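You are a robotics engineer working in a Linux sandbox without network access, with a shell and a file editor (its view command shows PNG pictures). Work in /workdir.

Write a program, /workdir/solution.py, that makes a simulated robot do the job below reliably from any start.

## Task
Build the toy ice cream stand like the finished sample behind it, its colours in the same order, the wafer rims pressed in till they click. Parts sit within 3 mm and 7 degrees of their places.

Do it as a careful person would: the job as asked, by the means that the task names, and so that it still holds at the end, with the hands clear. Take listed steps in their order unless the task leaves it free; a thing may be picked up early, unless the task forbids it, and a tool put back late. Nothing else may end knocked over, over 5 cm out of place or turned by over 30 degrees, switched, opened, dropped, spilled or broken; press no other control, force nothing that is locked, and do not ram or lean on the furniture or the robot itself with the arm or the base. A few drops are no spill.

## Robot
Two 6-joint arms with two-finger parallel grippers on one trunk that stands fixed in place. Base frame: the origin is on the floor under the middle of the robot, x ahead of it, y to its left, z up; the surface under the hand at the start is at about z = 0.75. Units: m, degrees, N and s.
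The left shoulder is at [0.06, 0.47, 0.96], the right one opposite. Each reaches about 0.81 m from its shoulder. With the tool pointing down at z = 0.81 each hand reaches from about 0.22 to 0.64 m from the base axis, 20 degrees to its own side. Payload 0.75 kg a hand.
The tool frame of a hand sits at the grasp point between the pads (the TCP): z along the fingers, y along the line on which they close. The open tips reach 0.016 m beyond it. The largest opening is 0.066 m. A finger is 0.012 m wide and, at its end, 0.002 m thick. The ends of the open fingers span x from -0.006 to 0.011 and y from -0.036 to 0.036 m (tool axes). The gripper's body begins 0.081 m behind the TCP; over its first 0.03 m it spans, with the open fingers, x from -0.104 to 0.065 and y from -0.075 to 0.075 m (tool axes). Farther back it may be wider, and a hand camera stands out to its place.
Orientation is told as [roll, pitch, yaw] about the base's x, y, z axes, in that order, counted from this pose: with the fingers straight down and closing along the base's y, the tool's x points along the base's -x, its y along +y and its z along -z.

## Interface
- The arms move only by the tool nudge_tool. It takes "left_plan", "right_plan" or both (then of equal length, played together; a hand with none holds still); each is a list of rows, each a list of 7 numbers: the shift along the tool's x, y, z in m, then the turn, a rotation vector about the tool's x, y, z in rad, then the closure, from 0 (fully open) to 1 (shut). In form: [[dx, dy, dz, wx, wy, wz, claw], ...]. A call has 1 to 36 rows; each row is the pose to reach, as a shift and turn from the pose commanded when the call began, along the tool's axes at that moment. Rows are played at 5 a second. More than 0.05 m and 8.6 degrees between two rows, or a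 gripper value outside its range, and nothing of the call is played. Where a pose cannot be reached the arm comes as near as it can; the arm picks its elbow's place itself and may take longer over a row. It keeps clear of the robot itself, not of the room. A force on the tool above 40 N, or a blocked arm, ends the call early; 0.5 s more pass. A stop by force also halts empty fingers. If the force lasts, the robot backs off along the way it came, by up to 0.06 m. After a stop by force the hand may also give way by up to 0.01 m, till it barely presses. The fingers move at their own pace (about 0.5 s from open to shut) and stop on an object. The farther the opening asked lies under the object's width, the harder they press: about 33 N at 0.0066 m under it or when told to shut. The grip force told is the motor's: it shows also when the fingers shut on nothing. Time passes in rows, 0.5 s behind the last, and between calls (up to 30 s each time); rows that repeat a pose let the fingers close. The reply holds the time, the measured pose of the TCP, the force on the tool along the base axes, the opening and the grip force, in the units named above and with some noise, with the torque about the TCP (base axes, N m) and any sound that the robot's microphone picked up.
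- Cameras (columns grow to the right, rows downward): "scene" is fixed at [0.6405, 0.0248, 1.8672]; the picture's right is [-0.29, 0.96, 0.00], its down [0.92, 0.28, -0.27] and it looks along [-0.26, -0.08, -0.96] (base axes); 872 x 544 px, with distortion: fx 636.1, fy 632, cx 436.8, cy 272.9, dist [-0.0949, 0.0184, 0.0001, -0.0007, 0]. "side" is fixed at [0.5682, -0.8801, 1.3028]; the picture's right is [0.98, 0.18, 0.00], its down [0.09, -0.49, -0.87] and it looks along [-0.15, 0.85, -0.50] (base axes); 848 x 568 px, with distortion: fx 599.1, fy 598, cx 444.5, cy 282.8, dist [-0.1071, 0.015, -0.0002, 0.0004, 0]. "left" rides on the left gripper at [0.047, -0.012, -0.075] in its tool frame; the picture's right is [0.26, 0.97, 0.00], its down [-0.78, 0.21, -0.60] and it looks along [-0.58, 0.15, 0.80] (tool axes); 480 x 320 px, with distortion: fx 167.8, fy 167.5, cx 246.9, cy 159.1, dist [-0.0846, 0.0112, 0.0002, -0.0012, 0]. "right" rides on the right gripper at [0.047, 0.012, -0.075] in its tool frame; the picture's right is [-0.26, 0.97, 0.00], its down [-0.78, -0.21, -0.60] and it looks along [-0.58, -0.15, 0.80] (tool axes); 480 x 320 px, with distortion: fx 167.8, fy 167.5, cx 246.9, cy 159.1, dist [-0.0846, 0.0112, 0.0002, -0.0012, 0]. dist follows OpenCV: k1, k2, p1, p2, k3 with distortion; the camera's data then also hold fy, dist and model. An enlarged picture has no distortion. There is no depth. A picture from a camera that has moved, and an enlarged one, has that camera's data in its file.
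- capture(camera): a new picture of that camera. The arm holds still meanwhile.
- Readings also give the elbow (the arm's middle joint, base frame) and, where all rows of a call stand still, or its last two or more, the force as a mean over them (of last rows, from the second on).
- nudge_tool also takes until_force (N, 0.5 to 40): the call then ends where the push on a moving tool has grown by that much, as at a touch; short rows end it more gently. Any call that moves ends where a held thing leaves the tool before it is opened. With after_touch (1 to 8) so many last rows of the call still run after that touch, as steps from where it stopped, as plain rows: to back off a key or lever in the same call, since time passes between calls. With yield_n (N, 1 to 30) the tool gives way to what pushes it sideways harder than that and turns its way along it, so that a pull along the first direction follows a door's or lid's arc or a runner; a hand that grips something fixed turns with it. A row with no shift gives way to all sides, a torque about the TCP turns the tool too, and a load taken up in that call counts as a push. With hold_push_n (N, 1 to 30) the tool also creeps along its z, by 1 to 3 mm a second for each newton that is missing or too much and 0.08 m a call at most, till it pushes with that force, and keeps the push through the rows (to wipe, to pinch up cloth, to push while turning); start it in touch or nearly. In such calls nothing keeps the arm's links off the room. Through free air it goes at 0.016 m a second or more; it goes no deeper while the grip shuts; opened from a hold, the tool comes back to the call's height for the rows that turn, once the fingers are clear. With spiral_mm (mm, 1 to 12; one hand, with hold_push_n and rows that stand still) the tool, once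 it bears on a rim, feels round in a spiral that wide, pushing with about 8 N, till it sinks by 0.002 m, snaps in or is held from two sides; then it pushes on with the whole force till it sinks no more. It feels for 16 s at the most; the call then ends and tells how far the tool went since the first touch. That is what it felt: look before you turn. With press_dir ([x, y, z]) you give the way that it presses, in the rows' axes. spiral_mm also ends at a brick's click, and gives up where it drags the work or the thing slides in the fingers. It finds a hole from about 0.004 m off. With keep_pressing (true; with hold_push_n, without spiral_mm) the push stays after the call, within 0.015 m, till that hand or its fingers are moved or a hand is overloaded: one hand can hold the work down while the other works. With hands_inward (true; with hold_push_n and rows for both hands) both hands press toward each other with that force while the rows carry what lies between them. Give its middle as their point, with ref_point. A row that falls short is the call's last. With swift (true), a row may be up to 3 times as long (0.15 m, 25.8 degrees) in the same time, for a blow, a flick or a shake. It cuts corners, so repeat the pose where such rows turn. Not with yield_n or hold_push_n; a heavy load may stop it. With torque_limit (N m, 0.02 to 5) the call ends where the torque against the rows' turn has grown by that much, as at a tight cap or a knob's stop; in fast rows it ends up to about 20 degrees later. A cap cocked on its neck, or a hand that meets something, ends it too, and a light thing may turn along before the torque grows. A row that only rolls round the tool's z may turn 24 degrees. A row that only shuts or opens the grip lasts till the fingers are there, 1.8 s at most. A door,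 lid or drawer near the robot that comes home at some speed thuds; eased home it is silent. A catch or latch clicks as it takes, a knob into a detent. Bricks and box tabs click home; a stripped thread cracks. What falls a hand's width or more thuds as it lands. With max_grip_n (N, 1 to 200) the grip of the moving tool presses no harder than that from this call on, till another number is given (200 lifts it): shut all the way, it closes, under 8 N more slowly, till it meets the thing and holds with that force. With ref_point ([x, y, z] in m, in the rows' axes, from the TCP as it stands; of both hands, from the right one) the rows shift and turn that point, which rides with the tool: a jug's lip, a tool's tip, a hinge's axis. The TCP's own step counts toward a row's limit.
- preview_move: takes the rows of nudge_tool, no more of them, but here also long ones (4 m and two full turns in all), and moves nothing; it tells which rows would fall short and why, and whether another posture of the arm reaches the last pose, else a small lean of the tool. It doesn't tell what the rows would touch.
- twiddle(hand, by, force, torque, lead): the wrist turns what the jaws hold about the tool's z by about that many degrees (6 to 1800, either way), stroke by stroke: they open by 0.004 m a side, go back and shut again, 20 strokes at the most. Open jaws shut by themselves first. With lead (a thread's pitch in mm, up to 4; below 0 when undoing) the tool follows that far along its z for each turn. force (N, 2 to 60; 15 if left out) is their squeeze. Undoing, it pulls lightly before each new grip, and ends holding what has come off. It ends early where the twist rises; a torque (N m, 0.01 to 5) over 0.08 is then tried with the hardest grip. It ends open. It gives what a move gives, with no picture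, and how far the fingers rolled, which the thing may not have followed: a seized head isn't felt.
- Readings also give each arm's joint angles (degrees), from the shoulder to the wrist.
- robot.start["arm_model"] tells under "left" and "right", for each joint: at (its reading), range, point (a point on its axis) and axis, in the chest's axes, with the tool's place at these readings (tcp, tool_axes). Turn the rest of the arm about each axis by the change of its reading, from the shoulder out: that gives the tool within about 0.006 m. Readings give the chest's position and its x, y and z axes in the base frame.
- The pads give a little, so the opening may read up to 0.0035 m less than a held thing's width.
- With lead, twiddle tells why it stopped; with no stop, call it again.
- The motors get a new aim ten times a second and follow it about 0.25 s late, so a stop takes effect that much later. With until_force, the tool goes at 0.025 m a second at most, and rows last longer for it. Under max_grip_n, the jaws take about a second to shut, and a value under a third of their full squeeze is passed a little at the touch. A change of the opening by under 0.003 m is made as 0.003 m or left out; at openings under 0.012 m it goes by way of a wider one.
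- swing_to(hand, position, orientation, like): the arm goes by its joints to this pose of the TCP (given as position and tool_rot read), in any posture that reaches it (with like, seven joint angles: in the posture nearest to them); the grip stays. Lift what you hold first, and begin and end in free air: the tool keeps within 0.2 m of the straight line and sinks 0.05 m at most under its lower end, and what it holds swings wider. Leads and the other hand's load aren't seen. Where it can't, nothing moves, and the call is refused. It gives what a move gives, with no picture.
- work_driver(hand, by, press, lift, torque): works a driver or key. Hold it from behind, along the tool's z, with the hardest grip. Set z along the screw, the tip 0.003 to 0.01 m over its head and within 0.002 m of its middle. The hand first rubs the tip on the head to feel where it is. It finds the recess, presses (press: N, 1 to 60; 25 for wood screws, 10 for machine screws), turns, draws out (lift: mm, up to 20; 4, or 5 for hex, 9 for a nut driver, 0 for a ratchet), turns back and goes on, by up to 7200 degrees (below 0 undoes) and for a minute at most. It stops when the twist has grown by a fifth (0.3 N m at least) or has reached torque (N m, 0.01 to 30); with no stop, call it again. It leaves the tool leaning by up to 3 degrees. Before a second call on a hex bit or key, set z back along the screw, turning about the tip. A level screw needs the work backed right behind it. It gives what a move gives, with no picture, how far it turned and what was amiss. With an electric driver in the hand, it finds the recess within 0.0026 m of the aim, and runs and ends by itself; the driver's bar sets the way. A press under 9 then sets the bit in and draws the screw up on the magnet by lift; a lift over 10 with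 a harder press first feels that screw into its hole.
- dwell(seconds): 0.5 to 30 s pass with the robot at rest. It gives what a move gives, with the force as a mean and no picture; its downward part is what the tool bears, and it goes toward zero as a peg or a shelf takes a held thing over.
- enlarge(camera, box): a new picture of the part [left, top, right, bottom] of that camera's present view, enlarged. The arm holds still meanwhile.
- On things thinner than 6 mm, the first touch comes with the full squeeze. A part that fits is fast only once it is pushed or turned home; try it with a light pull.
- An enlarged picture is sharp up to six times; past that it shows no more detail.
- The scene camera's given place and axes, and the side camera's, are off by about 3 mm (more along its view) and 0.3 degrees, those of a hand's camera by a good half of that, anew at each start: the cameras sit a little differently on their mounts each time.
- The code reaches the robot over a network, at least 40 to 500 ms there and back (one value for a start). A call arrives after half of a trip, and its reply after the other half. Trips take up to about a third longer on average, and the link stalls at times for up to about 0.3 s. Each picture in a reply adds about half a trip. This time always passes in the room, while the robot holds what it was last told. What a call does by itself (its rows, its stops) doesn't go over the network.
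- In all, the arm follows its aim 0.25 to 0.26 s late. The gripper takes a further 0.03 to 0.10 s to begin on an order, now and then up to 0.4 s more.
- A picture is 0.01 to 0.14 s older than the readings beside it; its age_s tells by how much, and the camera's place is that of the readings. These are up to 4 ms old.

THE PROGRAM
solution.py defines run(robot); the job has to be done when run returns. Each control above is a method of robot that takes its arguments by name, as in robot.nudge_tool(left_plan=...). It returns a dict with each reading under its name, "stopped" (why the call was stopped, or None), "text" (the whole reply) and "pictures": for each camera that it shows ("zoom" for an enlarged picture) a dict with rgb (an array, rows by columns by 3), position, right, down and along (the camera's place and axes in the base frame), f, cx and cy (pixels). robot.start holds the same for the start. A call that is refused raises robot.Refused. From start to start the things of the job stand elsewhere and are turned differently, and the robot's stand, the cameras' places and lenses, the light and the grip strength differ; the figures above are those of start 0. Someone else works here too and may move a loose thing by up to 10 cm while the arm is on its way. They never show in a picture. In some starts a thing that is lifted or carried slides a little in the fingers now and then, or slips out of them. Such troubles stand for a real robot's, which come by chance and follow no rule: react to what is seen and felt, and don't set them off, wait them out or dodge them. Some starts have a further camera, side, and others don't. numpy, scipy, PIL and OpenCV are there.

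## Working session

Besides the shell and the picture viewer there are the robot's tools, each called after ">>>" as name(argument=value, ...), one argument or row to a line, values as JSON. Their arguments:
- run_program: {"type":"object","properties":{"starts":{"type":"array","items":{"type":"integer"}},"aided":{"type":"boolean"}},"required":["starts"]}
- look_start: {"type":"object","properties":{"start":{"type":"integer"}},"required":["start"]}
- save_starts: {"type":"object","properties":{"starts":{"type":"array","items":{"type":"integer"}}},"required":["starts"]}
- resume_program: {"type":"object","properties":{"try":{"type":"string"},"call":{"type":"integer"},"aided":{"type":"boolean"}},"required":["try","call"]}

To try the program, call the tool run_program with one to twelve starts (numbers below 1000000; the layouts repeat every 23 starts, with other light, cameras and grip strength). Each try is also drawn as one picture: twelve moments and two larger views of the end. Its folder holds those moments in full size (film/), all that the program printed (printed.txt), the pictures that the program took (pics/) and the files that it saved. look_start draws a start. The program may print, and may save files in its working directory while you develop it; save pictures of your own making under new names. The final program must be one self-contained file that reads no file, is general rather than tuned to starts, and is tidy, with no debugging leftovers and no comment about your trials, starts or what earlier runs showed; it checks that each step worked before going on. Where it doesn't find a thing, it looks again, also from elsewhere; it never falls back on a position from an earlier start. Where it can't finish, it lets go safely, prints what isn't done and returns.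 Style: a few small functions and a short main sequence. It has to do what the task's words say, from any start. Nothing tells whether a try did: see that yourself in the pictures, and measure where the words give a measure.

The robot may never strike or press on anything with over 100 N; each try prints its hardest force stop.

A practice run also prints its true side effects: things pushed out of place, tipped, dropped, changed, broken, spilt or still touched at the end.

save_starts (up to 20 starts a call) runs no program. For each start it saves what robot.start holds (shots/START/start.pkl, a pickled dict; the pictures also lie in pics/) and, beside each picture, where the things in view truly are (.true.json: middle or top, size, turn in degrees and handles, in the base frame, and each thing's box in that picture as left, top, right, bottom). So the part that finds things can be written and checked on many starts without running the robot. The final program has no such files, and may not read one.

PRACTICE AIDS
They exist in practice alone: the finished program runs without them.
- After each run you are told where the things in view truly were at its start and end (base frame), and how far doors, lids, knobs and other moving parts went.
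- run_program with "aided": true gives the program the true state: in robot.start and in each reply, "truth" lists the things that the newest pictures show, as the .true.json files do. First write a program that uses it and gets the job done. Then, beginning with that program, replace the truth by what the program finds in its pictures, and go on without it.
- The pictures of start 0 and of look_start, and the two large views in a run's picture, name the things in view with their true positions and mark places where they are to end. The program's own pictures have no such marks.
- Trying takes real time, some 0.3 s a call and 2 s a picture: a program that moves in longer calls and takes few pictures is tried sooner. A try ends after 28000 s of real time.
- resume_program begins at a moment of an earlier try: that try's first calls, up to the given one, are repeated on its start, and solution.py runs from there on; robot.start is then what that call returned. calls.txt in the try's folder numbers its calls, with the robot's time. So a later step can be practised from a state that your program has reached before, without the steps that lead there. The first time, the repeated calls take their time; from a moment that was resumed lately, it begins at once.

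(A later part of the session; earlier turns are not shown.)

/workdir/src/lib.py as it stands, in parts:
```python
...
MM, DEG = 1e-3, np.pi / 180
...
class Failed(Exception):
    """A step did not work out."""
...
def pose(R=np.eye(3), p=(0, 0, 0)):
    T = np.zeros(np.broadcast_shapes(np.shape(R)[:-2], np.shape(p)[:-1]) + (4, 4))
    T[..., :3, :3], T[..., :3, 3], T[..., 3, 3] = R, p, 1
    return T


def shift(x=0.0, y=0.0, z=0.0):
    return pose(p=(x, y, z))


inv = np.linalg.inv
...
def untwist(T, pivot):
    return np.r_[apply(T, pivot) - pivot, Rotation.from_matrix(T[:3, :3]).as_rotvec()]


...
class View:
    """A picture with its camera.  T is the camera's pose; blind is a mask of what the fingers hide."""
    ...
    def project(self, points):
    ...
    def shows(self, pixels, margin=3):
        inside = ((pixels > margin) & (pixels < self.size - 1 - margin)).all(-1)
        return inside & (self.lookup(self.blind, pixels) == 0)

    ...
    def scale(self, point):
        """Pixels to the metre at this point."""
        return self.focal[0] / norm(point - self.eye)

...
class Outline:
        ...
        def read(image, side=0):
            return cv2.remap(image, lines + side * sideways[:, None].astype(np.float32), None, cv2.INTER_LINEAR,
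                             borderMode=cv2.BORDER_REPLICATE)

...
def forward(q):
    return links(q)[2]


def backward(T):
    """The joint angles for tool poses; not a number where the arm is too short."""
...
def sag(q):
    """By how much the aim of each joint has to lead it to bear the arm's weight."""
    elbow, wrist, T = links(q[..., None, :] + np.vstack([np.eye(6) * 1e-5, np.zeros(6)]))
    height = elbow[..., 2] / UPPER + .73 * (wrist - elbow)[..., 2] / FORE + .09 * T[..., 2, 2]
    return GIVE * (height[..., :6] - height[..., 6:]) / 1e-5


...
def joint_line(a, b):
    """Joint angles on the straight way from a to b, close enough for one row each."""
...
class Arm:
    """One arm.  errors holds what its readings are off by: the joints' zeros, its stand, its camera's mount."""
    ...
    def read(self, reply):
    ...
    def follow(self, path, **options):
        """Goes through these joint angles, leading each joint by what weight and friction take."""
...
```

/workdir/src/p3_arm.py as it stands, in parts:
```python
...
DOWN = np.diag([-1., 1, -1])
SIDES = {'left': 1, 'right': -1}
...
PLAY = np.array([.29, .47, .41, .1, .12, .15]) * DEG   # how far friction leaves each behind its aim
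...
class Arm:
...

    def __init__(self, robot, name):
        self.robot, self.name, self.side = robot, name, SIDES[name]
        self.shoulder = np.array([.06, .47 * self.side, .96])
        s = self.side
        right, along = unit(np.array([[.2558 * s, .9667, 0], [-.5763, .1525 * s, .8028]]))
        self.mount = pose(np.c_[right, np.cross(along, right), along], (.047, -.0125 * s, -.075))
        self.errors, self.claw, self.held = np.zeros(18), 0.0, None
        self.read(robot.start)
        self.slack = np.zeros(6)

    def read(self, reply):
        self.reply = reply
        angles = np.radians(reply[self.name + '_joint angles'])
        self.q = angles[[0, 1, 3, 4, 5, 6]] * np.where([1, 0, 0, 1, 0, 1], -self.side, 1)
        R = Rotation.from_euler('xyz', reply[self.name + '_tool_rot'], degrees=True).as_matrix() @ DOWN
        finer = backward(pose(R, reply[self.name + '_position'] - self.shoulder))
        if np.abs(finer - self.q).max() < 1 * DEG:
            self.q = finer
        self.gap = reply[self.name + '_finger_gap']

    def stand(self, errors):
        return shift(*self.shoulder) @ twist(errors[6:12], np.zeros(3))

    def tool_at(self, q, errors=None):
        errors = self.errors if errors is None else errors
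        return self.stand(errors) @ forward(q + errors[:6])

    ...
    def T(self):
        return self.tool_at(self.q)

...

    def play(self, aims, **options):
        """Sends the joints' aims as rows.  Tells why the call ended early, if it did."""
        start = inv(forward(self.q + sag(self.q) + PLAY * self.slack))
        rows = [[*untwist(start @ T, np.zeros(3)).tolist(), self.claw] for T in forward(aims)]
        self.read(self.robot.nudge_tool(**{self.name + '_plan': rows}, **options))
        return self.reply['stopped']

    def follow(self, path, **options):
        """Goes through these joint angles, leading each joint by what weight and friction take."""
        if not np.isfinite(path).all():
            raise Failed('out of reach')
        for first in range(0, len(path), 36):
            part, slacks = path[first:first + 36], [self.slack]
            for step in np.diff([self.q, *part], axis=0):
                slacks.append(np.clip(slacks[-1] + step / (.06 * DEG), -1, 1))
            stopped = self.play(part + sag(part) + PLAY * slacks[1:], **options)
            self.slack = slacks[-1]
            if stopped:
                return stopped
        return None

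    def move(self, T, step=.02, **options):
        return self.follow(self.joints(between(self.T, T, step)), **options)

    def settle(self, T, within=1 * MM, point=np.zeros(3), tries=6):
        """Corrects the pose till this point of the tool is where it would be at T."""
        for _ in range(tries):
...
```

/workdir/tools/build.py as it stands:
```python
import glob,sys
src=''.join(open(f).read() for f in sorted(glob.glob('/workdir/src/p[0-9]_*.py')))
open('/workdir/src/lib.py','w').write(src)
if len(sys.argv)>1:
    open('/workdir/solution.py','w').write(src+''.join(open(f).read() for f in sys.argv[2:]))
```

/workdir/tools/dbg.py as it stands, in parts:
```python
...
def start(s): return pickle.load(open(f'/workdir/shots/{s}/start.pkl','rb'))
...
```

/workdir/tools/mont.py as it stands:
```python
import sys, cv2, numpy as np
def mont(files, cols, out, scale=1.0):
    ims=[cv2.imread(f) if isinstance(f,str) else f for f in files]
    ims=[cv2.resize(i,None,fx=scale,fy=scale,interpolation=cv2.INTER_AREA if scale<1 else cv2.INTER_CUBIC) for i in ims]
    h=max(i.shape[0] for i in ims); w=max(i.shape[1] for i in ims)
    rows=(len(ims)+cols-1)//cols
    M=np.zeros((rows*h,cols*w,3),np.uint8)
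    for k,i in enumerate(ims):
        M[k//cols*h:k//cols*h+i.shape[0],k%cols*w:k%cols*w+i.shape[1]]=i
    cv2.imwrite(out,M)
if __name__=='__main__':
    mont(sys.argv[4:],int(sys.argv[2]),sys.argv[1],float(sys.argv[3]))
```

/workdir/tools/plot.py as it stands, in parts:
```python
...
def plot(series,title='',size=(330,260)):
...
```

View /workdir/v/a.png

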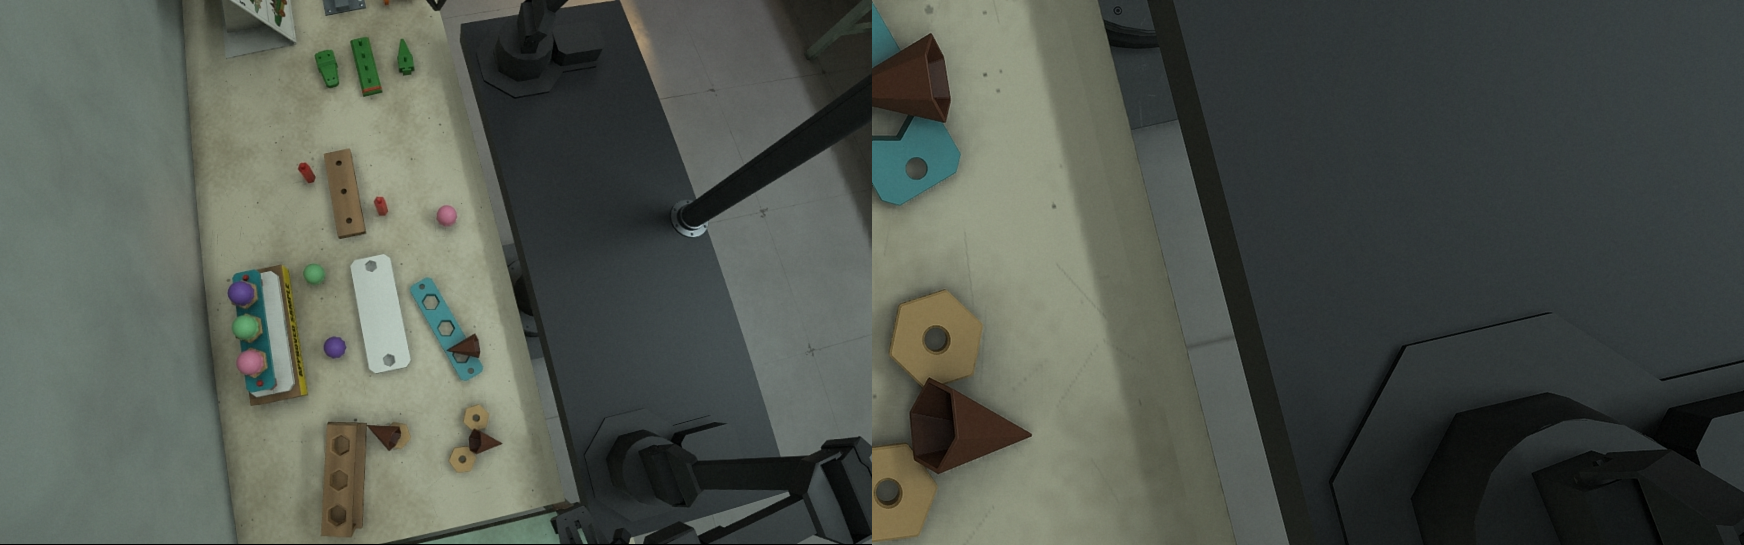

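```bash
cd /workdir && cat > dev/jit.py <<'EOF'


import pickle
def run(robot):
    a=Arm(robot,'left'); log=[]
    q0=np.array((-39,25,86,-6,35,0))*DEG
    a.follow(joint_line(a.q,q0))
    def rec(tag,r,d=0): a.read(r); log.append((tag,a.q.copy(),a.T,d))
    for i in range(12): rec('dwell',robot.dwell(seconds=.5))
    for i in range(12): rec('zero',robot.nudge_tool(left_plan=[[0]*7]))
    for i in range(12): rec('zero5',robot.nudge_tool(left_plan=[[0]*7]*5))
    for i in range(30): rec('y.3',robot.nudge_tool(left_plan=[[0,.0003,0,0,0,0,0]]))
    for i in range(20): rec('y1',robot.nudge_tool(left_plan=[[0,.001,0,0,0,0,0]]))
    for i in range(20): rec('y1x5',robot.nudge_tool(left_plan=[[0,.0002*k,0,0,0,0,0] for k in range(1,6)]))
    for i in range(20): rec('z1',robot.nudge_tool(left_plan=[[0,0,.001,0,0,0,0]]))
    for i in range(20): rec('z1f',robot.nudge_tool(left_plan=[[0,0,.001,0,0,0,0]],until_force=20))
    pickle.dump(log,open('log.pkl','wb'))
EOF
python tools/build.py x dev/jit.py
```

```text
(no output)
```

>>> run_program(
  starts=[23],
  aided=true,
)

```text
start 23: the program ran to its end; ended at 148 s after 147 calls; force stops 0; side effects: none; picture: runs/009_start23/film.png
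truly, at the start (base frame, m): stand base middle [0.456, 0.017, 0.758], turned -91.0 degrees; cone deck middle [0.304, 0.002, 0.755], turned -100.0 degrees; stand pillar middle [0.291, -0.254, 0.79], turned -143.0 degrees; stand pillar middle [0.566, -0.04, 0.79], turned 23.0 degrees; wafer cone middle [0.455, 0.174, 0.762], turned -136.0 degrees; ice cream scoop middle [0.624, -0.232, 0.776], turned 83.0 degrees; wafer cone middle [0.317, 0.335, 0.762], turned -141.0 degrees; ice cream scoop middle [0.385, -0.234, 0.776], turned 8.0 degrees; wafer cone middle [0.417, 0.389, 0.762], turned -21.0 degrees; ice cream scoop middle [0.598, -0.411, 0.776], turned -85.0 degrees; wafer rim middle [0.376, 0.404, 0.758], turned -98.0 degrees; wafer rim middle [0.381, 0.318, 0.758], turned -85.0 degrees; wafer rim middle [0.348, 0.232, 0.758], turned -69.0 degrees; wooden cone stand middle [0.491, 0.317, 0.783], turned -91.0 degrees; approved sample middle [0.702, 0.0, 0.846], turned -90.0 degrees; peg board middle [0.487, -0.3, 0.759], turned -90.0 degrees
truly, at the end (base frame, m): stand base middle [0.456, 0.017, 0.758], turned -91.0 degrees; cone deck middle [0.304, 0.002, 0.755], turned -100.0 degrees; stand pillar middle [0.291, -0.254, 0.79], turned -143.0 degrees; stand pillar middle [0.566, -0.04, 0.79], turned 23.0 degrees; wafer cone middle [0.455, 0.174, 0.762], turned -136.0 degrees; ice cream scoop middle [0.624, -0.232, 0.776], turned 83.0 degrees; wafer cone middle [0.317, 0.335, 0.762], turned -141.0 degrees; ice cream scoop middle [0.385, -0.234, 0.776], turned 8.0 degrees; wafer cone middle [0.417, 0.389, 0.762], turned -21.0 degrees; ice cream scoop middle [0.598, -0.411, 0.776], turned -85.0 degrees; wafer rim middle [0.376, 0.404, 0.758], turned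 -98.0 degrees; wafer rim middle [0.381, 0.318, 0.758], turned -85.0 degrees; wafer rim middle [0.348, 0.232, 0.758], turned -69.0 degrees; approved sample middle [0.702, 0.0, 0.846], turned -90.0 degrees; wooden cone stand middle [0.491, 0.317, 0.783], turned -91.0 degrees; peg board middle [0.487, -0.3, 0.759], turned -90.0 degrees
```

```bash
cd /workdir && python - <<'EOF'
import sys; sys.path[:0]=['/workdir/tools']
from dbg import *
from plot import plot
L=pickle.load(open('runs/009_start23/log.pkl','rb'))
q=np.array([l[1] for l in L])/DEG; P=np.array([untwist(inv(L[0][2])@l[2],np.zeros(3)) for l in L]); n=np.arange(len(L))
cmd=np.cumsum([{'y.3':(0,.3,0),'y1':(0,1,0),'y1x5':(0,1,0),'z1':(0,0,1),'z1f':(0,0,1)}.get(l[0],(0,0,0)) for l in L],0)
ims=[plot([(n,P[:,i]*1000-cmd[:,i],'-.') for i in range(3)],'pos err',(800,400)),plot([(n,P[:,3+i]/DEG,'-.') for i in range(3)],'rot',(800,400))]
aim0=q[0]*DEG+sag(q[0]*DEG); A=backward(forward(aim0)@pose(p=cmd/1000))/DEG
ims+=[plot([(n,(q-A)[:,i]-(q-A)[0,i],'-.') for i in r],'joint err',(800,400)) for r in ((0,1,2),(3,4,5))]
mont(ims,2,'v/a.png')
EOF
```

```text
(no output)
```

View /workdir/v/a.png

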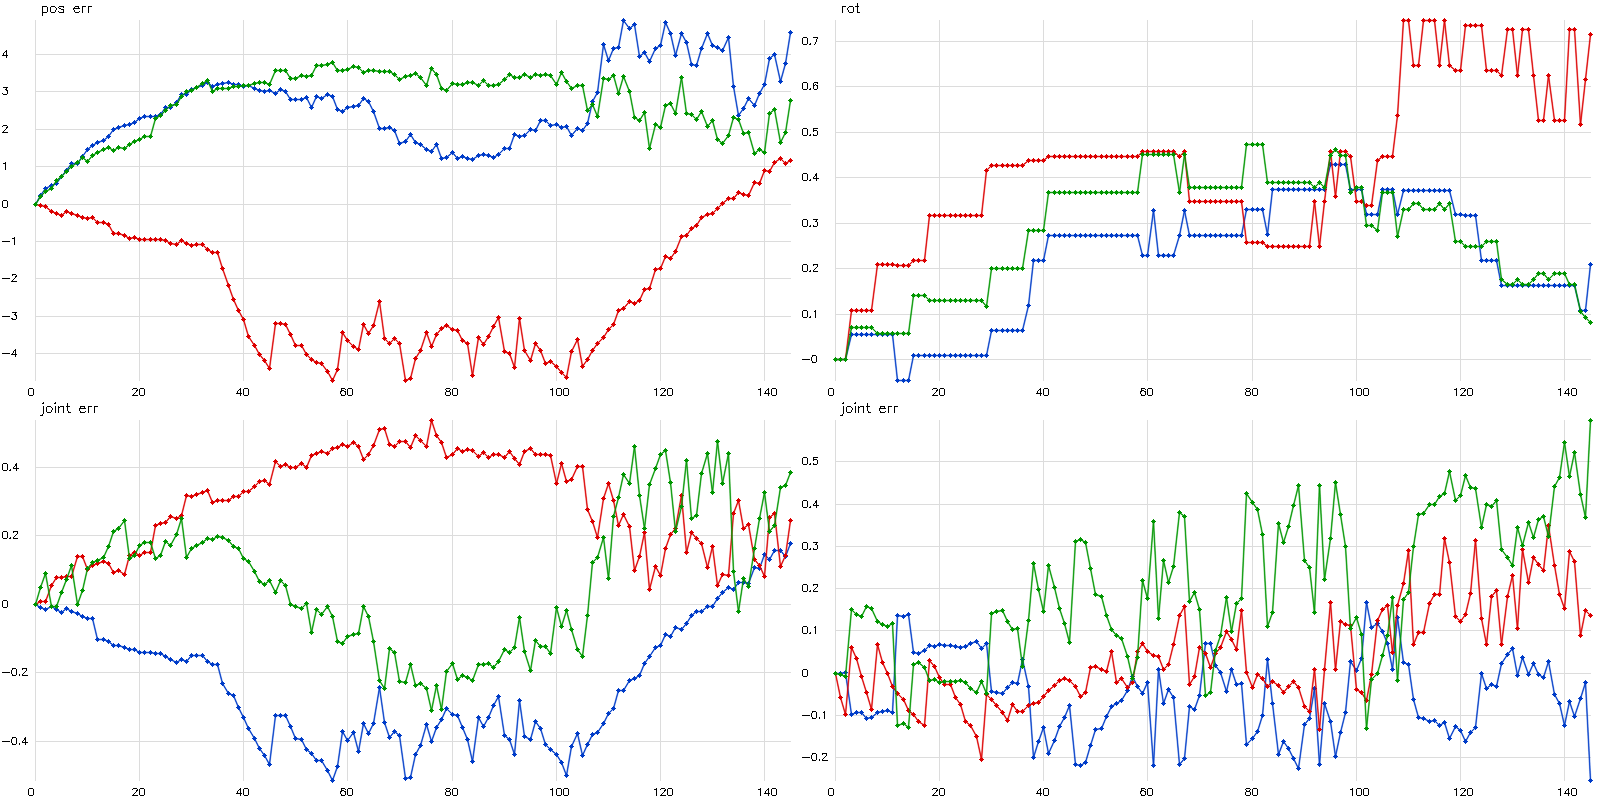

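```bash
cd /workdir
python - <<'EOF'
import re
p='/workdir/src/p3_arm.py'; s=open(p).read()
a=s.index('    def __init__(self, robot, name):'); b=s.index('    def stand(self')
s=s[:a]+'''    def __init__(self, robot, name):
        self.robot, self.name, self.side = robot, name, SIDES[name]
        self.shoulder = np.array([.06, .47 * self.side, .96])
        self.errors, self.claw = np.zeros(18), 0.0
        self.read(robot.start)
        self.aim = self.q + sag(self.q)
        self.mount = inv(self.T) @ View(robot.start['pictures'][name]).T

    def read(self, reply):
        self.reply, self.gap = reply, reply[self.name + '_finger_gap']
        self.q = np.radians(reply[self.name + '_joint angles'])[[0, 1, 3, 4, 5, 6]] * self.mirror(-self.side)
        R = Rotation.from_euler('xyz', reply[self.name + '_tool_rot'], degrees=True).as_matrix() @ DOWN
        self.read_pose(pose(R, reply[self.name + '_position']))

    def read_pose(self, T):
        """The pose is read more finely than the joints are."""
        q = backward(shift(*-self.shoulder) @ T)
        if np.abs(q - self.q).max() < 2 * DEG:
            self.q = q

    @staticmethod
    def mirror(side):
        return np.array([side, 1, 1, side, 1, side])

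'''+s[b:]
a=s.index('    def play(self'); b=s.index('    def move(self')
s=s[:a]+'''    def play(self, aims, **options):
        """Sends the joints' aims as rows.  Tells why the call ended early, if it did."""
        rows = [[*untwist(T, np.zeros(3)).tolist(), self.claw] for T in inv(forward(self.aim)) @ forward(aims)]
        self.read(self.robot.nudge_tool(**{self.name + '_plan': rows}, **options))
        rest = self.q + sag(self.q)
        self.aim = np.clip(aims[-1], rest - 1.2 * PLAY, rest + 1.2 * PLAY)
        return self.reply['stopped']

    def follow(self, path, **options):
        """Goes through these joint angles, leading each joint by what weight and friction take."""
        if not np.isfinite(path).all():
            raise Failed('out of reach')
        for first in range(0, len(path), 36):
            part, before = path[first:first + 36], self.q
            slack, leads = np.clip((self.aim - self.q - sag(self.q)) / PLAY, -1, 1) * (len(path) > 1), []
            for step in np.diff([self.q, *part], axis=0):
                slack = np.clip(slack + step / (.12 * DEG), -1, 1)
                leads.append(PLAY * slack)
            stopped = self.play(part + sag(part) + leads, **options)
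            if stopped:
                return stopped
            slid = (np.abs(slack) == 1) & (np.abs(self.q - before) > .15 * DEG)
            self.aim += slid * .7 * (self.q + sag(self.q) + PLAY * slack - self.aim)
        return None

'''+s[b:]
open(p,'w').write(s)
EOF
cat > dev/collect.py <<'EOF'


import pickle
PARK=np.array([30,-28,116,0,92,0])*DEG
POSES=np.array([(-21,-5,122,0,63,0),(-10,6,116,-42,53,-150),(-55,34,72,20,43,-120),(-64,4,117,35,61,-60),(-32,26,80,0,93,-22),(-39,25,86,-6,35,0),(-60,28,76,0,77,90),(-27,4,121,16,20,129)])*DEG
def run(robot):
    arms=[Arm(robot,h) for h in SIDES]; out=dict(start={k:v for k,v in robot.start.items() if k!='pictures'},tiles=[],hand=[],settle=[])
    out['start']['pictures']={h:robot.start['pictures'][h] for h in SIDES}
    for a in arms: a.follow(joint_line(a.q,PARK*a.mirror(a.side)))
    r=robot.capture(camera='scene'); out['scene']=r['pictures']['scene']; out['truth']=r['truth']
    v=View(out['scene']); W,H=v.size
    px=v.project(np.array([(x,y,z) for x in np.arange(.18,.8,.02) for y in np.arange(-.5,.62,.02) for z in (.75,.8)]+[(.72,y,.94) for y in (-.15,0,.15)]))
    px=px[v.shows(px)]; w=int(.43*v.scale(np.array([.45,0,.75]))); h=int(w*H/W)
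    lo,hi=px.min(0),px.max(0)
    for x in np.linspace(max(0,lo[0]-4),min(W,hi[0]+4)-w,int(np.ceil((hi[0]-lo[0])/(w-12)))).astype(int):
        for y in np.linspace(max(0,lo[1]-4),min(H,hi[1]+4)-h,int(np.ceil((hi[1]-lo[1])/(h-12)))).astype(int):
            if ((px>(x,y))&(px<(x+w,y+h))).all(1).sum()>4:
                out['tiles'].append(robot.enlarge(camera='scene',box=[int(x),int(y),int(x+w),int(y+h)])['pictures']['zoom'])
    for a in arms:
        a.read(robot.dwell(seconds=.5))
        for i,p in enumerate(POSES*a.mirror(a.side)):
            a.follow(joint_line(a.q,p)); T=a.tool_at(p); e=[]
            for k in range(6 if i==5 else 0):
                e.append(untwist(a.T@inv(T),T[:3,3])); a.move(T)
            out['settle'].append(e or [untwist(a.T@inv(T),T[:3,3])])
            pic=robot.capture(camera=a.name)['pictures'][a.name]
            out['hand'].append((a.name,a.q,a.gap,pic))
        a.follow(joint_line(a.q,PARK*a.mirror(a.side)))
    pickle.dump(out,open('data.pkl','wb'))
EOF
python tools/build.py x dev/collect.py
```

```text
(no output)
```

>>> run_program(
  starts=[46,47,48,49,50,51,52,53,54,55,56,57],
  aided=true,
)

```text
start 46: the program ran to its end; ended at 95 s after 69 calls; force stops 0; side effects: none; picture: runs/010_start46/film.png
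truly, at the start (base frame, m): stand base middle [0.456, 0.017, 0.758], turned -91.0 degrees; cone deck middle [0.304, 0.002, 0.755], turned -100.0 degrees; stand pillar middle [0.29, -0.254, 0.79], turned -143.0 degrees; stand pillar middle [0.566, -0.04, 0.79], turned 23.0 degrees; wafer cone middle [0.455, 0.173, 0.762], turned -136.0 degrees; ice cream scoop middle [0.624, -0.232, 0.776], turned 83.0 degrees; wafer cone middle [0.317, 0.335, 0.762], turned -141.0 degrees; ice cream scoop middle [0.385, -0.234, 0.776], turned 8.0 degrees; wafer cone middle [0.417, 0.389, 0.762], turned -21.0 degrees; ice cream scoop middle [0.598, -0.411, 0.776], turned -85.0 degrees; wafer rim middle [0.376, 0.404, 0.758], turned -98.0 degrees; wafer rim middle [0.381, 0.318, 0.758], turned -85.0 degrees; wafer rim middle [0.348, 0.232, 0.758], turned -69.0 degrees; peg board middle [0.487, -0.3, 0.759], turned -90.0 degrees; approved sample middle [0.702, 0.0, 0.846], turned -90.0 degrees; wooden cone stand middle [0.491, 0.316, 0.783], turned -91.0 degrees
truly, at the end (base frame, m): stand base middle [0.456, 0.017, 0.758], turned -91.0 degrees; cone deck middle [0.304, 0.002, 0.755], turned -100.0 degrees; stand pillar middle [0.29, -0.254, 0.79], turned -143.0 degrees; stand pillar middle [0.566, -0.04, 0.79], turned 23.0 degrees; wafer cone middle [0.455, 0.173, 0.762], turned -136.0 degrees; ice cream scoop middle [0.624, -0.232, 0.776], turned 83.0 degrees; wafer cone middle [0.317, 0.335, 0.762], turned -141.0 degrees; ice cream scoop middle [0.385, -0.234, 0.776], turned 8.0 degrees; wafer cone middle [0.417, 0.389, 0.762], turned -21.0 degrees; ice cream scoop middle [0.598, -0.411, 0.776], turned -85.0 degrees; wafer rim middle [0.376, 0.404, 0.758], turned -98.0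 degrees; wafer rim middle [0.381, 0.318, 0.758], turned -85.0 degrees; wafer rim middle [0.348, 0.232, 0.758], turned -69.0 degrees; crocodile tail middle [0.274, -0.65, 0.77], turned -94.0 degrees; crocodile back middle [0.377, -0.64, 0.768], turned -88.0 degrees; end cap middle [0.408, 0.735, 0.76], turned -90.0 degrees

start 47: the program ran to its end; ended at 95 s after 67 calls; force stops 0; side effects: none; picture: runs/010_start47/film.png
truly, at the start (base frame, m): stand base middle [0.507, 0.05, 0.758], turned -90.0 degrees; cone deck middle [0.371, 0.115, 0.755], turned -72.0 degrees; stand pillar middle [0.457, -0.188, 0.79], turned 106.0 degrees; stand pillar middle [0.613, -0.309, 0.79], turned 63.0 degrees; wafer cone middle [0.335, 0.372, 0.767], turned -31.0 degrees; ice cream scoop middle [0.314, -0.137, 0.776], turned 117.0 degrees; wafer cone middle [0.348, 0.166, 0.772], turned -65.0 degrees; ice cream scoop middle [0.635, -0.065, 0.776], turned 22.0 degrees; wafer cone middle [0.552, 0.302, 0.779], turned 84.0 degrees; ice cream scoop middle [0.617, 0.107, 0.776], turned -142.0 degrees; wafer rim middle [0.397, 0.394, 0.758], turned -125.0 degrees; wafer rim middle [0.35, 0.317, 0.758], turned -115.0 degrees; wafer rim middle [0.521, 0.317, 0.759], turned -84.0 degrees; peg board middle [0.537, -0.25, 0.759], turned -90.0 degrees
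truly, at the end (base frame, m): stand base middle [0.507, 0.05, 0.758], turned -90.0 degrees; cone deck middle [0.371, 0.115, 0.755], turned -72.0 degrees; stand pillar middle [0.457, -0.188, 0.79], turned 106.0 degrees; stand pillar middle [0.613, -0.309, 0.79], turned 63.0 degrees; wafer cone middle [0.335, 0.372, 0.767], turned -31.0 degrees; ice cream scoop middle [0.314, -0.137, 0.776], turned 117.0 degrees; wafer cone middle [0.348, 0.166, 0.772], turned -65.0 degrees; ice cream scoop middle [0.635, -0.065, 0.776], turned 22.0 degrees; wafer cone middle [0.552, 0.302, 0.779], turned 84.0 degrees; ice cream scoop middle [0.617, 0.107, 0.776], turned -142.0 degrees; wafer rim middle [0.397, 0.394, 0.758], turned -125.0 degrees; wafer rim middle [0.35, 0.317, 0.758], turned -115.0 degrees; wafer rim middle [0.521, 0.317, 0.759], turned -84.0 degrees; crocodile tail middle [0.324, -0.6, 0.77], turned -94.0 degrees; crocodile back middle [0.427, -0.59, 0.768], turned -88.0 degrees; wheel axle middle [0.307, -0.79, 0.772], turned -86.0 degrees

start 48: the program ran to its end; ended at 122 s after 60 calls; force stops 0; side effects: none; picture: runs/010_start48/film.png
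truly, at the start (base frame, m): stand base middle [0.527, -0.072, 0.758], turned -81.0 degrees; cone deck middle [0.322, -0.122, 0.755], turned -66.0 degrees; stand pillar middle [0.709, -0.233, 0.79], turned 97.0 degrees; stand pillar middle [0.438, -0.272, 0.79], turned 161.0 degrees; wafer cone middle [0.335, 0.218, 0.762], turned 5.0 degrees; ice cream scoop middle [0.617, -0.316, 0.776], turned -10.0 degrees; wafer cone middle [0.385, -0.038, 0.762], turned -175.0 degrees; ice cream scoop middle [0.292, -0.385, 0.776], turned 99.0 degrees; wafer cone middle [0.522, 0.179, 0.762], turned 31.0 degrees; ice cream scoop middle [0.64, -0.445, 0.776], turned -110.0 degrees; wafer rim middle [0.394, 0.343, 0.758], turned -90.0 degrees; wafer rim middle [0.504, 0.285, 0.758], turned -104.0 degrees; wafer rim middle [0.486, 0.155, 0.758], turned -71.0 degrees; peg board middle [0.537, -0.35, 0.759], turned -90.0 degrees; crocodile back middle [0.427, -0.69, 0.768], turned -88.0 degrees; crocodile tail middle [0.324, -0.7, 0.77], turned -94.0 degrees
truly, at the end (base frame, m): stand base middle [0.527, -0.072, 0.758], turned -81.0 degrees; cone deck middle [0.322, -0.122, 0.755], turned -66.0 degrees; stand pillar middle [0.709, -0.233, 0.79], turned 97.0 degrees; stand pillar middle [0.438, -0.272, 0.79], turned 161.0 degrees; wafer cone middle [0.335, 0.218, 0.762], turned 5.0 degrees; ice cream scoop middle [0.617, -0.316, 0.776], turned -10.0 degrees; wafer cone middle [0.385, -0.038, 0.762], turned -175.0 degrees; ice cream scoop middle [0.292, -0.385, 0.776], turned 99.0 degrees; wafer cone middle [0.522, 0.179, 0.762], turned 31.0 degrees; ice cream scoop middle [0.64, -0.445, 0.776], turned -110.0 degrees; wafer rim middle [0.394, 0.343, 0.758], turned -90.0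 degrees; wafer rim middle [0.504, 0.285, 0.758], turned -104.0 degrees; wafer rim middle [0.486, 0.155, 0.758], turned -71.0 degrees; crocodile tail middle [0.324, -0.7, 0.77], turned -94.0 degrees; crocodile back middle [0.427, -0.69, 0.768], turned -88.0 degrees; end cap middle [0.458, 0.685, 0.76], turned -90.0 degrees

start 49: the program ran to its end; ended at 94 s after 66 calls; force stops 0; side effects: none; picture: runs/010_start49/film.png
truly, at the start (base frame, m): stand base middle [0.541, 0.011, 0.758], turned -88.0 degrees; cone deck middle [0.385, 0.068, 0.755], turned -90.0 degrees; stand pillar middle [0.281, -0.047, 0.79], turned -171.0 degrees; stand pillar middle [0.448, -0.114, 0.79], turned -5.0 degrees; wafer cone middle [0.352, 0.369, 0.762], turned -105.0 degrees; ice cream scoop middle [0.649, -0.156, 0.776], turned 76.0 degrees; wafer cone middle [0.624, 0.252, 0.762], turned 173.0 degrees; ice cream scoop middle [0.431, -0.319, 0.776], turned -15.0 degrees; wafer cone middle [0.456, 0.145, 0.762], turned 11.0 degrees; ice cream scoop middle [0.345, -0.167, 0.776], turned -80.0 degrees; wafer rim middle [0.29, 0.41, 0.758], turned -125.0 degrees; wafer rim middle [0.433, 0.352, 0.758], turned -80.0 degrees; wafer rim middle [0.405, 0.243, 0.758], turned -67.0 degrees; peg board middle [0.537, -0.25, 0.759], turned -90.0 degrees; wooden cone stand middle [0.537, 0.35, 0.783], turned -90.0 degrees
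truly, at the end (base frame, m): stand base middle [0.541, 0.011, 0.758], turned -88.0 degrees; cone deck middle [0.385, 0.068, 0.755], turned -90.0 degrees; stand pillar middle [0.281, -0.047, 0.79], turned -171.0 degrees; stand pillar middle [0.448, -0.114, 0.79], turned -5.0 degrees; wafer cone middle [0.352, 0.369, 0.762], turned -105.0 degrees; ice cream scoop middle [0.649, -0.156, 0.776], turned 76.0 degrees; wafer cone middle [0.624, 0.252, 0.762], turned 173.0 degrees; ice cream scoop middle [0.431, -0.319, 0.776], turned -15.0 degrees; wafer cone middle [0.456, 0.145, 0.762], turned 11.0 degrees; ice cream scoop middle [0.345, -0.167, 0.776], turned -80.0 degrees; wafer rim middle [0.29, 0.41, 0.758], turned -125.0 degrees; wafer rim middle [0.433, 0.352, 0.758], turned -80.0 degrees; wafer rim middle [0.405, 0.243, 0.758], turned -67.0 degrees; crocodile tail middle [0.324, -0.6, 0.77], turned -94.0 degrees; crocodile back middle [0.427, -0.59, 0.768], turned -88.0 degrees; wheel axle middle [0.307, -0.79, 0.772], turned -86.0 degrees

start 50: the program ran to its end; ended at 121 s after 61 calls; force stops 0; side effects: none; picture: runs/010_start50/film.png
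truly, at the start (base frame, m): stand base middle [0.547, 0.036, 0.758], turned -84.0 degrees; cone deck middle [0.398, 0.088, 0.755], turned -80.0 degrees; stand pillar middle [0.712, -0.131, 0.79], turned 88.0 degrees; stand pillar middle [0.425, -0.268, 0.79], turned -69.0 degrees; wafer cone middle [0.248, 0.331, 0.762], turned 57.0 degrees; ice cream scoop middle [0.346, -0.088, 0.776], turned -90.0 degrees; wafer cone middle [0.635, 0.358, 0.762], turned -169.0 degrees; ice cream scoop middle [0.422, -0.362, 0.776], turned 92.0 degrees; wafer cone middle [0.485, 0.05, 0.763], turned 154.0 degrees; ice cream scoop middle [0.36, -0.166, 0.776], turned -44.0 degrees; wafer rim middle [0.402, 0.376, 0.758], turned -114.0 degrees; wafer rim middle [0.311, 0.352, 0.758], turned -56.0 degrees; wafer rim middle [0.405, 0.267, 0.758], turned -70.0 degrees; peg board middle [0.537, -0.25, 0.759], turned -90.0 degrees; wooden cone stand middle [0.537, 0.35, 0.783], turned -90.0 degrees
truly, at the end (base frame, m): stand base middle [0.547, 0.036, 0.758], turned -84.0 degrees; cone deck middle [0.398, 0.088, 0.755], turned -80.0 degrees; stand pillar middle [0.712, -0.131, 0.79], turned 88.0 degrees; stand pillar middle [0.425, -0.268, 0.79], turned -69.0 degrees; wafer cone middle [0.248, 0.331, 0.762], turned 57.0 degrees; ice cream scoop middle [0.346, -0.088, 0.776], turned -90.0 degrees; wafer cone middle [0.635, 0.358, 0.762], turned -169.0 degrees; ice cream scoop middle [0.422, -0.362, 0.776], turned 92.0 degrees; wafer cone middle [0.485, 0.05, 0.763], turned 154.0 degrees; ice cream scoop middle [0.36, -0.166, 0.776], turned -44.0 degrees; wafer rim middle [0.402, 0.376, 0.758], turned -114.0 degrees; wafer rim middle [0.311, 0.352, 0.758], turned -56.0 degrees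; wafer rim middle [0.405, 0.267, 0.758], turned -70.0 degrees; crocodile tail middle [0.324, -0.6, 0.77], turned -94.0 degrees; crocodile back middle [0.427, -0.59, 0.768], turned -88.0 degrees; wheel axle middle [0.307, -0.79, 0.772], turned -86.0 degrees

start 51: the program ran to its end; ended at 104 s after 60 calls; force stops 0; side effects: none; picture: runs/010_start51/film.png
truly, at the start (base frame, m): stand base middle [0.528, 0.044, 0.758], turned -90.0 degrees; cone deck middle [0.354, 0.036, 0.755], turned 65.0 degrees; stand pillar middle [0.659, -0.02, 0.79], turned -114.0 degrees; stand pillar middle [0.451, -0.388, 0.79], turned -87.0 degrees; wafer cone middle [0.375, 0.276, 0.762], turned 152.0 degrees; ice cream scoop middle [0.377, -0.247, 0.774], turned -61.0 degrees; wafer cone middle [0.541, 0.199, 0.79], turned 20.0 degrees; ice cream scoop middle [0.325, -0.326, 0.776], turned -161.0 degrees; wafer cone middle [0.423, 0.128, 0.772], turned -81.0 degrees; ice cream scoop middle [0.635, -0.297, 0.776], turned 154.0 degrees; wafer rim middle [0.283, 0.355, 0.758], turned 146.0 degrees; wafer rim middle [0.395, 0.37, 0.758], turned -79.0 degrees; wafer rim middle [0.44, 0.246, 0.758], turned -83.0 degrees; wooden cone stand middle [0.537, 0.351, 0.783], turned -90.0 degrees; approved sample middle [0.752, 0.05, 0.846], turned -90.0 degrees; peg board middle [0.528, -0.255, 0.759], turned -94.0 degrees
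truly, at the end (base frame, m): stand base middle [0.528, 0.044, 0.758], turned -90.0 degrees; cone deck middle [0.354, 0.036, 0.755], turned 65.0 degrees; stand pillar middle [0.659, -0.02, 0.79], turned -114.0 degrees; stand pillar middle [0.451, -0.388, 0.79], turned -87.0 degrees; wafer cone middle [0.375, 0.276, 0.762], turned 152.0 degrees; ice cream scoop middle [0.377, -0.247, 0.774], turned -61.0 degrees; wafer cone middle [0.541, 0.199, 0.79], turned 20.0 degrees; ice cream scoop middle [0.325, -0.326, 0.776], turned -161.0 degrees; wafer cone middle [0.423, 0.128, 0.772], turned -81.0 degrees; ice cream scoop middle [0.635, -0.297, 0.776], turned 154.0 degrees; wafer rim middle [0.283, 0.355, 0.758], turned 146.0 degrees; wafer rim middle [0.395, 0.37, 0.758], turned -79.0 degrees; wafer rim middle [0.44, 0.246, 0.758], turned -83.0 degrees; crocodile tail middle [0.324, -0.6, 0.77], turned -94.0 degrees; crocodile back middle [0.427, -0.59, 0.768], turned -88.0 degrees; wheel axle middle [0.307, -0.79, 0.772], turned -86.0 degrees

start 52: the program ran to its end; ended at 104 s after 65 calls; force stops 0; side effects: none; picture: runs/010_start52/film.png
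truly, at the start (base frame, m): stand base middle [0.507, 0.05, 0.758], turned -90.0 degrees; cone deck middle [0.304, 0.064, 0.755], turned -79.0 degrees; stand pillar middle [0.356, -0.11, 0.79], turned 100.0 degrees; stand pillar middle [0.289, -0.109, 0.79], turned 167.0 degrees; wafer cone middle [0.423, 0.188, 0.762], turned -65.0 degrees; ice cream scoop middle [0.448, -0.339, 0.776], turned 96.0 degrees; wafer cone middle [0.629, 0.134, 0.762], turned 75.0 degrees; ice cream scoop middle [0.671, -0.165, 0.776], turned 54.0 degrees; wafer cone middle [0.432, 0.07, 0.762], turned -171.0 degrees; ice cream scoop middle [0.425, -0.153, 0.776], turned 109.0 degrees; wafer rim middle [0.329, 0.389, 0.758], turned -104.0 degrees; wafer rim middle [0.332, 0.286, 0.758], turned -88.0 degrees; wafer rim middle [0.427, 0.265, 0.758], turned -70.0 degrees; peg board middle [0.537, -0.25, 0.759], turned -90.0 degrees; wooden cone stand middle [0.537, 0.35, 0.783], turned -90.0 degrees
truly, at the end (base frame, m): stand base middle [0.507, 0.05, 0.758], turned -90.0 degrees; cone deck middle [0.304, 0.064, 0.755], turned -79.0 degrees; stand pillar middle [0.356, -0.11, 0.79], turned 100.0 degrees; stand pillar middle [0.289, -0.109, 0.79], turned 167.0 degrees; wafer cone middle [0.423, 0.188, 0.762], turned -65.0 degrees; ice cream scoop middle [0.448, -0.339, 0.776], turned 96.0 degrees; wafer cone middle [0.629, 0.134, 0.762], turned 75.0 degrees; ice cream scoop middle [0.671, -0.165, 0.776], turned 54.0 degrees; wafer cone middle [0.432, 0.07, 0.762], turned -171.0 degrees; ice cream scoop middle [0.425, -0.153, 0.776], turned 109.0 degrees; wafer rim middle [0.329, 0.389, 0.758], turned -104.0 degrees; wafer rim middle [0.332, 0.286, 0.758], turned -88.0 degrees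; wafer rim middle [0.427, 0.265, 0.758], turned -70.0 degrees; crocodile tail middle [0.324, -0.6, 0.77], turned -94.0 degrees; crocodile back middle [0.427, -0.59, 0.768], turned -88.0 degrees; wheel axle middle [0.307, -0.79, 0.772], turned -86.0 degrees

start 53: the program ran to its end; ended at 97 s after 62 calls; force stops 0; side effects: none; picture: runs/010_start53/film.png
truly, at the start (base frame, m): stand base middle [0.457, 0.1, 0.758], turned -90.0 degrees; cone deck middle [0.303, 0.129, 0.755], turned -87.0 degrees; stand pillar middle [0.559, 0.224, 0.79], turned 106.0 degrees; stand pillar middle [0.55, -0.045, 0.79], turned 178.0 degrees; wafer cone middle [0.428, 0.174, 0.778], turned 11.0 degrees; ice cream scoop middle [0.355, -0.234, 0.776], turned 108.0 degrees; wafer cone middle [0.199, 0.181, 0.785], turned -46.0 degrees; ice cream scoop middle [0.335, -0.34, 0.776], turned -66.0 degrees; wafer cone middle [0.594, 0.045, 0.762], turned -145.0 degrees; ice cream scoop middle [0.38, -0.085, 0.776], turned -138.0 degrees; wafer rim middle [0.387, 0.496, 0.758], turned -57.0 degrees; wafer rim middle [0.335, 0.4, 0.758], turned -89.0 degrees; wafer rim middle [0.389, 0.29, 0.758], turned -90.0 degrees; crocodile back middle [0.377, -0.54, 0.768], turned -88.0 degrees; crocodile head middle [0.473, -0.55, 0.768], turned -85.0 degrees; crocodile tail middle [0.274, -0.55, 0.77], turned -94.0 degrees
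truly, at the end (base frame, m): stand base middle [0.457, 0.1, 0.758], turned -90.0 degrees; cone deck middle [0.303, 0.129, 0.755], turned -87.0 degrees; stand pillar middle [0.559, 0.224, 0.79], turned 106.0 degrees; stand pillar middle [0.55, -0.045, 0.79], turned 178.0 degrees; wafer cone middle [0.428, 0.174, 0.778], turned 11.0 degrees; ice cream scoop middle [0.355, -0.234, 0.776], turned 108.0 degrees; wafer cone middle [0.199, 0.181, 0.785], turned -46.0 degrees; ice cream scoop middle [0.335, -0.34, 0.776], turned -66.0 degrees; wafer cone middle [0.594, 0.045, 0.762], turned -145.0 degrees; ice cream scoop middle [0.38, -0.085, 0.776], turned -138.0 degrees; wafer rim middle [0.387, 0.496, 0.758], turned -57.0 degrees; wafer rim middle [0.335, 0.4, 0.758], turned -89.0 degrees; wafer rim middle [0.389, 0.29, 0.758], turned -90.0 degrees; crocodile tail middle [0.274, -0.55, 0.77], turned -94.0 degrees; crocodile back middle [0.377, -0.54, 0.768], turned -88.0 degrees; wheel axle middle [0.257, -0.74, 0.772], turned -86.0 degrees

start 54: the program ran to its end; ended at 124 s after 69 calls; force stops 0; side effects: none; picture: runs/010_start54/film.png
truly, at the start (base frame, m): stand base middle [0.572, 0.17, 0.758], turned 86.0 degrees; cone deck middle [0.417, 0.135, 0.755], turned -80.0 degrees; stand pillar middle [0.261, 0.166, 0.79], turned 4.0 degrees; stand pillar middle [0.318, -0.127, 0.79], turned 15.0 degrees; wafer cone middle [0.609, 0.594, 0.762], turned 94.0 degrees; ice cream scoop middle [0.44, -0.067, 0.776], turned -162.0 degrees; wafer cone middle [0.402, 0.303, 0.762], turned 47.0 degrees; ice cream scoop middle [0.642, -0.106, 0.776], turned 4.0 degrees; wafer cone middle [0.333, 0.22, 0.762], turned -177.0 degrees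; ice cream scoop middle [0.634, -0.262, 0.776], turned 38.0 degrees; wafer rim middle [0.314, 0.466, 0.758], turned -99.0 degrees; wafer rim middle [0.41, 0.48, 0.758], turned -68.0 degrees; wafer rim middle [0.341, 0.371, 0.758], turned -45.0 degrees; peg board middle [0.537, -0.15, 0.759], turned -90.0 degrees; wooden cone stand middle [0.537, 0.45, 0.783], turned -90.0 degrees
truly, at the end (base frame, m): stand base middle [0.572, 0.17, 0.758], turned 86.0 degrees; cone deck middle [0.417, 0.135, 0.755], turned -80.0 degrees; stand pillar middle [0.261, 0.166, 0.79], turned 4.0 degrees; stand pillar middle [0.318, -0.127, 0.79], turned 15.0 degrees; wafer cone middle [0.609, 0.594, 0.762], turned 94.0 degrees; ice cream scoop middle [0.44, -0.067, 0.776], turned -162.0 degrees; wafer cone middle [0.402, 0.303, 0.762], turned 47.0 degrees; ice cream scoop middle [0.642, -0.106, 0.776], turned 4.0 degrees; wafer cone middle [0.333, 0.22, 0.762], turned -177.0 degrees; ice cream scoop middle [0.634, -0.262, 0.776], turned 38.0 degrees; wafer rim middle [0.314, 0.466, 0.758], turned -99.0 degrees; wafer rim middle [0.41, 0.48, 0.758], turned -68.0 degrees; wafer rim middle [0.341, 0.371, 0.758], turned -45.0 degrees; wheel axle middle [0.307, -0.69, 0.772], turned -86.0 degrees; crocodile tail middle [0.324, -0.5, 0.77], turned -94.0 degrees; crocodile back middle [0.427, -0.49, 0.768], turned -88.0 degrees

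start 55: the program ran to its end; ended at 95 s after 65 calls; force stops 0; side effects: none; picture: runs/010_start55/film.png
truly, at the start (base frame, m): stand base middle [0.517, -0.07, 0.758], turned -90.0 degrees; cone deck middle [0.364, -0.043, 0.755], turned 70.0 degrees; stand pillar middle [0.62, -0.206, 0.79], turned -125.0 degrees; stand pillar middle [0.465, -0.299, 0.79], turned 45.0 degrees; wafer cone middle [0.404, 0.251, 0.762], turned -150.0 degrees; ice cream scoop middle [0.694, -0.569, 0.774], turned 12.0 degrees; wafer cone middle [0.296, 0.199, 0.767], turned 10.0 degrees; ice cream scoop middle [0.602, -0.269, 0.773], turned 64.0 degrees; wafer cone middle [0.49, 0.093, 0.762], turned -106.0 degrees; ice cream scoop middle [0.369, -0.328, 0.776], turned -64.0 degrees; wafer rim middle [0.404, 0.36, 0.758], turned -176.0 degrees; wafer rim middle [0.332, 0.248, 0.758], turned -71.0 degrees; wafer rim middle [0.353, 0.165, 0.758], turned -55.0 degrees; wooden cone stand middle [0.537, 0.25, 0.783], turned -90.0 degrees
truly, at the end (base frame, m): stand base middle [0.517, -0.07, 0.758], turned -90.0 degrees; cone deck middle [0.364, -0.043, 0.755], turned 70.0 degrees; stand pillar middle [0.62, -0.206, 0.79], turned -125.0 degrees; stand pillar middle [0.465, -0.299, 0.79], turned 45.0 degrees; wafer cone middle [0.404, 0.251, 0.762], turned -150.0 degrees; ice cream scoop middle [0.694, -0.569, 0.774], turned 12.0 degrees; wafer cone middle [0.296, 0.199, 0.767], turned 10.0 degrees; ice cream scoop middle [0.602, -0.269, 0.773], turned 64.0 degrees; wafer cone middle [0.49, 0.093, 0.762], turned -106.0 degrees; ice cream scoop middle [0.369, -0.328, 0.776], turned -64.0 degrees; wafer rim middle [0.404, 0.36, 0.758], turned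 -176.0 degrees; wafer rim middle [0.332, 0.248, 0.758], turned -71.0 degrees; wafer rim middle [0.353, 0.165, 0.758], turned -55.0 degrees; crocodile tail middle [0.324, -0.7, 0.77], turned -94.0 degrees; crocodile back middle [0.427, -0.69, 0.768], turned -88.0 degrees; wheel axle middle [0.307, -0.89, 0.772], turned -86.0 degrees

start 56: the program ran to its end; ended at 96 s after 69 calls; force stops 0; side effects: none; picture: runs/010_start56/film.png
truly, at the start (base frame, m): stand base middle [0.507, -0.05, 0.758], turned -90.0 degrees; cone deck middle [0.632, -0.152, 0.755], turned 92.0 degrees; stand pillar middle [0.368, -0.399, 0.79], turned -32.0 degrees; stand pillar middle [0.391, -0.014, 0.79], turned 123.0 degrees; wafer cone middle [0.637, 0.045, 0.762], turned 53.0 degrees; ice cream scoop middle [0.567, -0.551, 0.776], turned -153.0 degrees; wafer cone middle [0.429, 0.019, 0.762], turned -138.0 degrees; ice cream scoop middle [0.451, -0.334, 0.776], turned 78.0 degrees; wafer cone middle [0.357, 0.38, 0.762], turned 132.0 degrees; ice cream scoop middle [0.335, -0.112, 0.776], turned -112.0 degrees; wafer rim middle [0.433, 0.349, 0.758], turned -104.0 degrees; wafer rim middle [0.318, 0.167, 0.758], turned -174.0 degrees; wafer rim middle [0.406, 0.181, 0.758], turned -63.0 degrees; wooden cone stand middle [0.537, 0.25, 0.783], turned -90.0 degrees; peg board middle [0.537, -0.35, 0.759], turned -90.0 degrees
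truly, at the end (base frame, m): stand base middle [0.507, -0.05, 0.758], turned -90.0 degrees; cone deck middle [0.632, -0.152, 0.755], turned 92.0 degrees; stand pillar middle [0.368, -0.399, 0.79], turned -32.0 degrees; stand pillar middle [0.391, -0.014, 0.79], turned 123.0 degrees; wafer cone middle [0.637, 0.045, 0.762], turned 53.0 degrees; ice cream scoop middle [0.567, -0.551, 0.776], turned -153.0 degrees; wafer cone middle [0.429, 0.019, 0.762], turned -138.0 degrees; ice cream scoop middle [0.451, -0.334, 0.776], turned 78.0 degrees; wafer cone middle [0.357, 0.38, 0.762], turned 132.0 degrees; ice cream scoop middle [0.335, -0.112, 0.776], turned -112.0 degrees; wafer rim middle [0.433, 0.349, 0.758], turned -104.0 degrees; wafer rim middle [0.318, 0.167, 0.758], turned -174.0 degrees; wafer rim middle [0.406, 0.181, 0.758], turned -63.0 degrees; crocodile tail middle [0.324, -0.7, 0.77], turned -94.0 degrees; crocodile back middle [0.427, -0.69, 0.768], turned -88.0 degrees; end cap middle [0.458, 0.685, 0.76], turned -90.0 degrees

start 57: the program ran to its end; ended at 100 s after 69 calls; force stops 0; side effects: none; picture: runs/010_start57/film.png
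truly, at the start (base frame, m): stand base middle [0.558, -0.029, 0.758], turned -98.0 degrees; cone deck middle [0.428, -0.056, 0.755], turned -84.0 degrees; stand pillar middle [0.662, -0.128, 0.79], turned 158.0 degrees; stand pillar middle [0.291, -0.213, 0.79], turned 77.0 degrees; wafer cone middle [0.309, 0.231, 0.771], turned 51.0 degrees; ice cream scoop middle [0.653, -0.443, 0.776], turned -54.0 degrees; wafer cone middle [0.629, 0.216, 0.762], turned 135.0 degrees; ice cream scoop middle [0.436, -0.359, 0.776], turned -26.0 degrees; wafer cone middle [0.641, 0.03, 0.77], turned -89.0 degrees; ice cream scoop middle [0.509, -0.245, 0.776], turned 43.0 degrees; wafer rim middle [0.503, 0.404, 0.758], turned 35.0 degrees; wafer rim middle [0.362, 0.244, 0.758], turned -91.0 degrees; wafer rim middle [0.586, 0.231, 0.758], turned -86.0 degrees; wooden cone stand middle [0.717, 0.28, 0.783], turned -107.0 degrees
truly, at the end (base frame, m): stand base middle [0.558, -0.029, 0.758], turned -98.0 degrees; cone deck middle [0.428, -0.056, 0.755], turned -84.0 degrees; stand pillar middle [0.662, -0.128, 0.79], turned 158.0 degrees; stand pillar middle [0.291, -0.213, 0.79], turned 77.0 degrees; wafer cone middle [0.309, 0.231, 0.771], turned 51.0 degrees; ice cream scoop middle [0.653, -0.443, 0.776], turned -54.0 degrees; wafer cone middle [0.629, 0.216, 0.762], turned 135.0 degrees; ice cream scoop middle [0.436, -0.359, 0.776], turned -26.0 degrees; wafer cone middle [0.641, 0.03, 0.77], turned -89.0 degrees; ice cream scoop middle [0.509, -0.245, 0.776], turned 43.0 degrees; wafer rim middle [0.503, 0.404, 0.758], turned 35.0 degrees; wafer rim middle [0.362, 0.244, 0.758], turned -91.0 degrees; wafer rim middle [0.586, 0.231, 0.758], turned -86.0 degrees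; crocodile tail middle [0.374, -0.65, 0.77], turned -94.0 degrees; crocodile back middle [0.477, -0.64, 0.768], turned -88.0 degrees; wheel axle middle [0.357, -0.84, 0.772], turned -86.0 degrees
```

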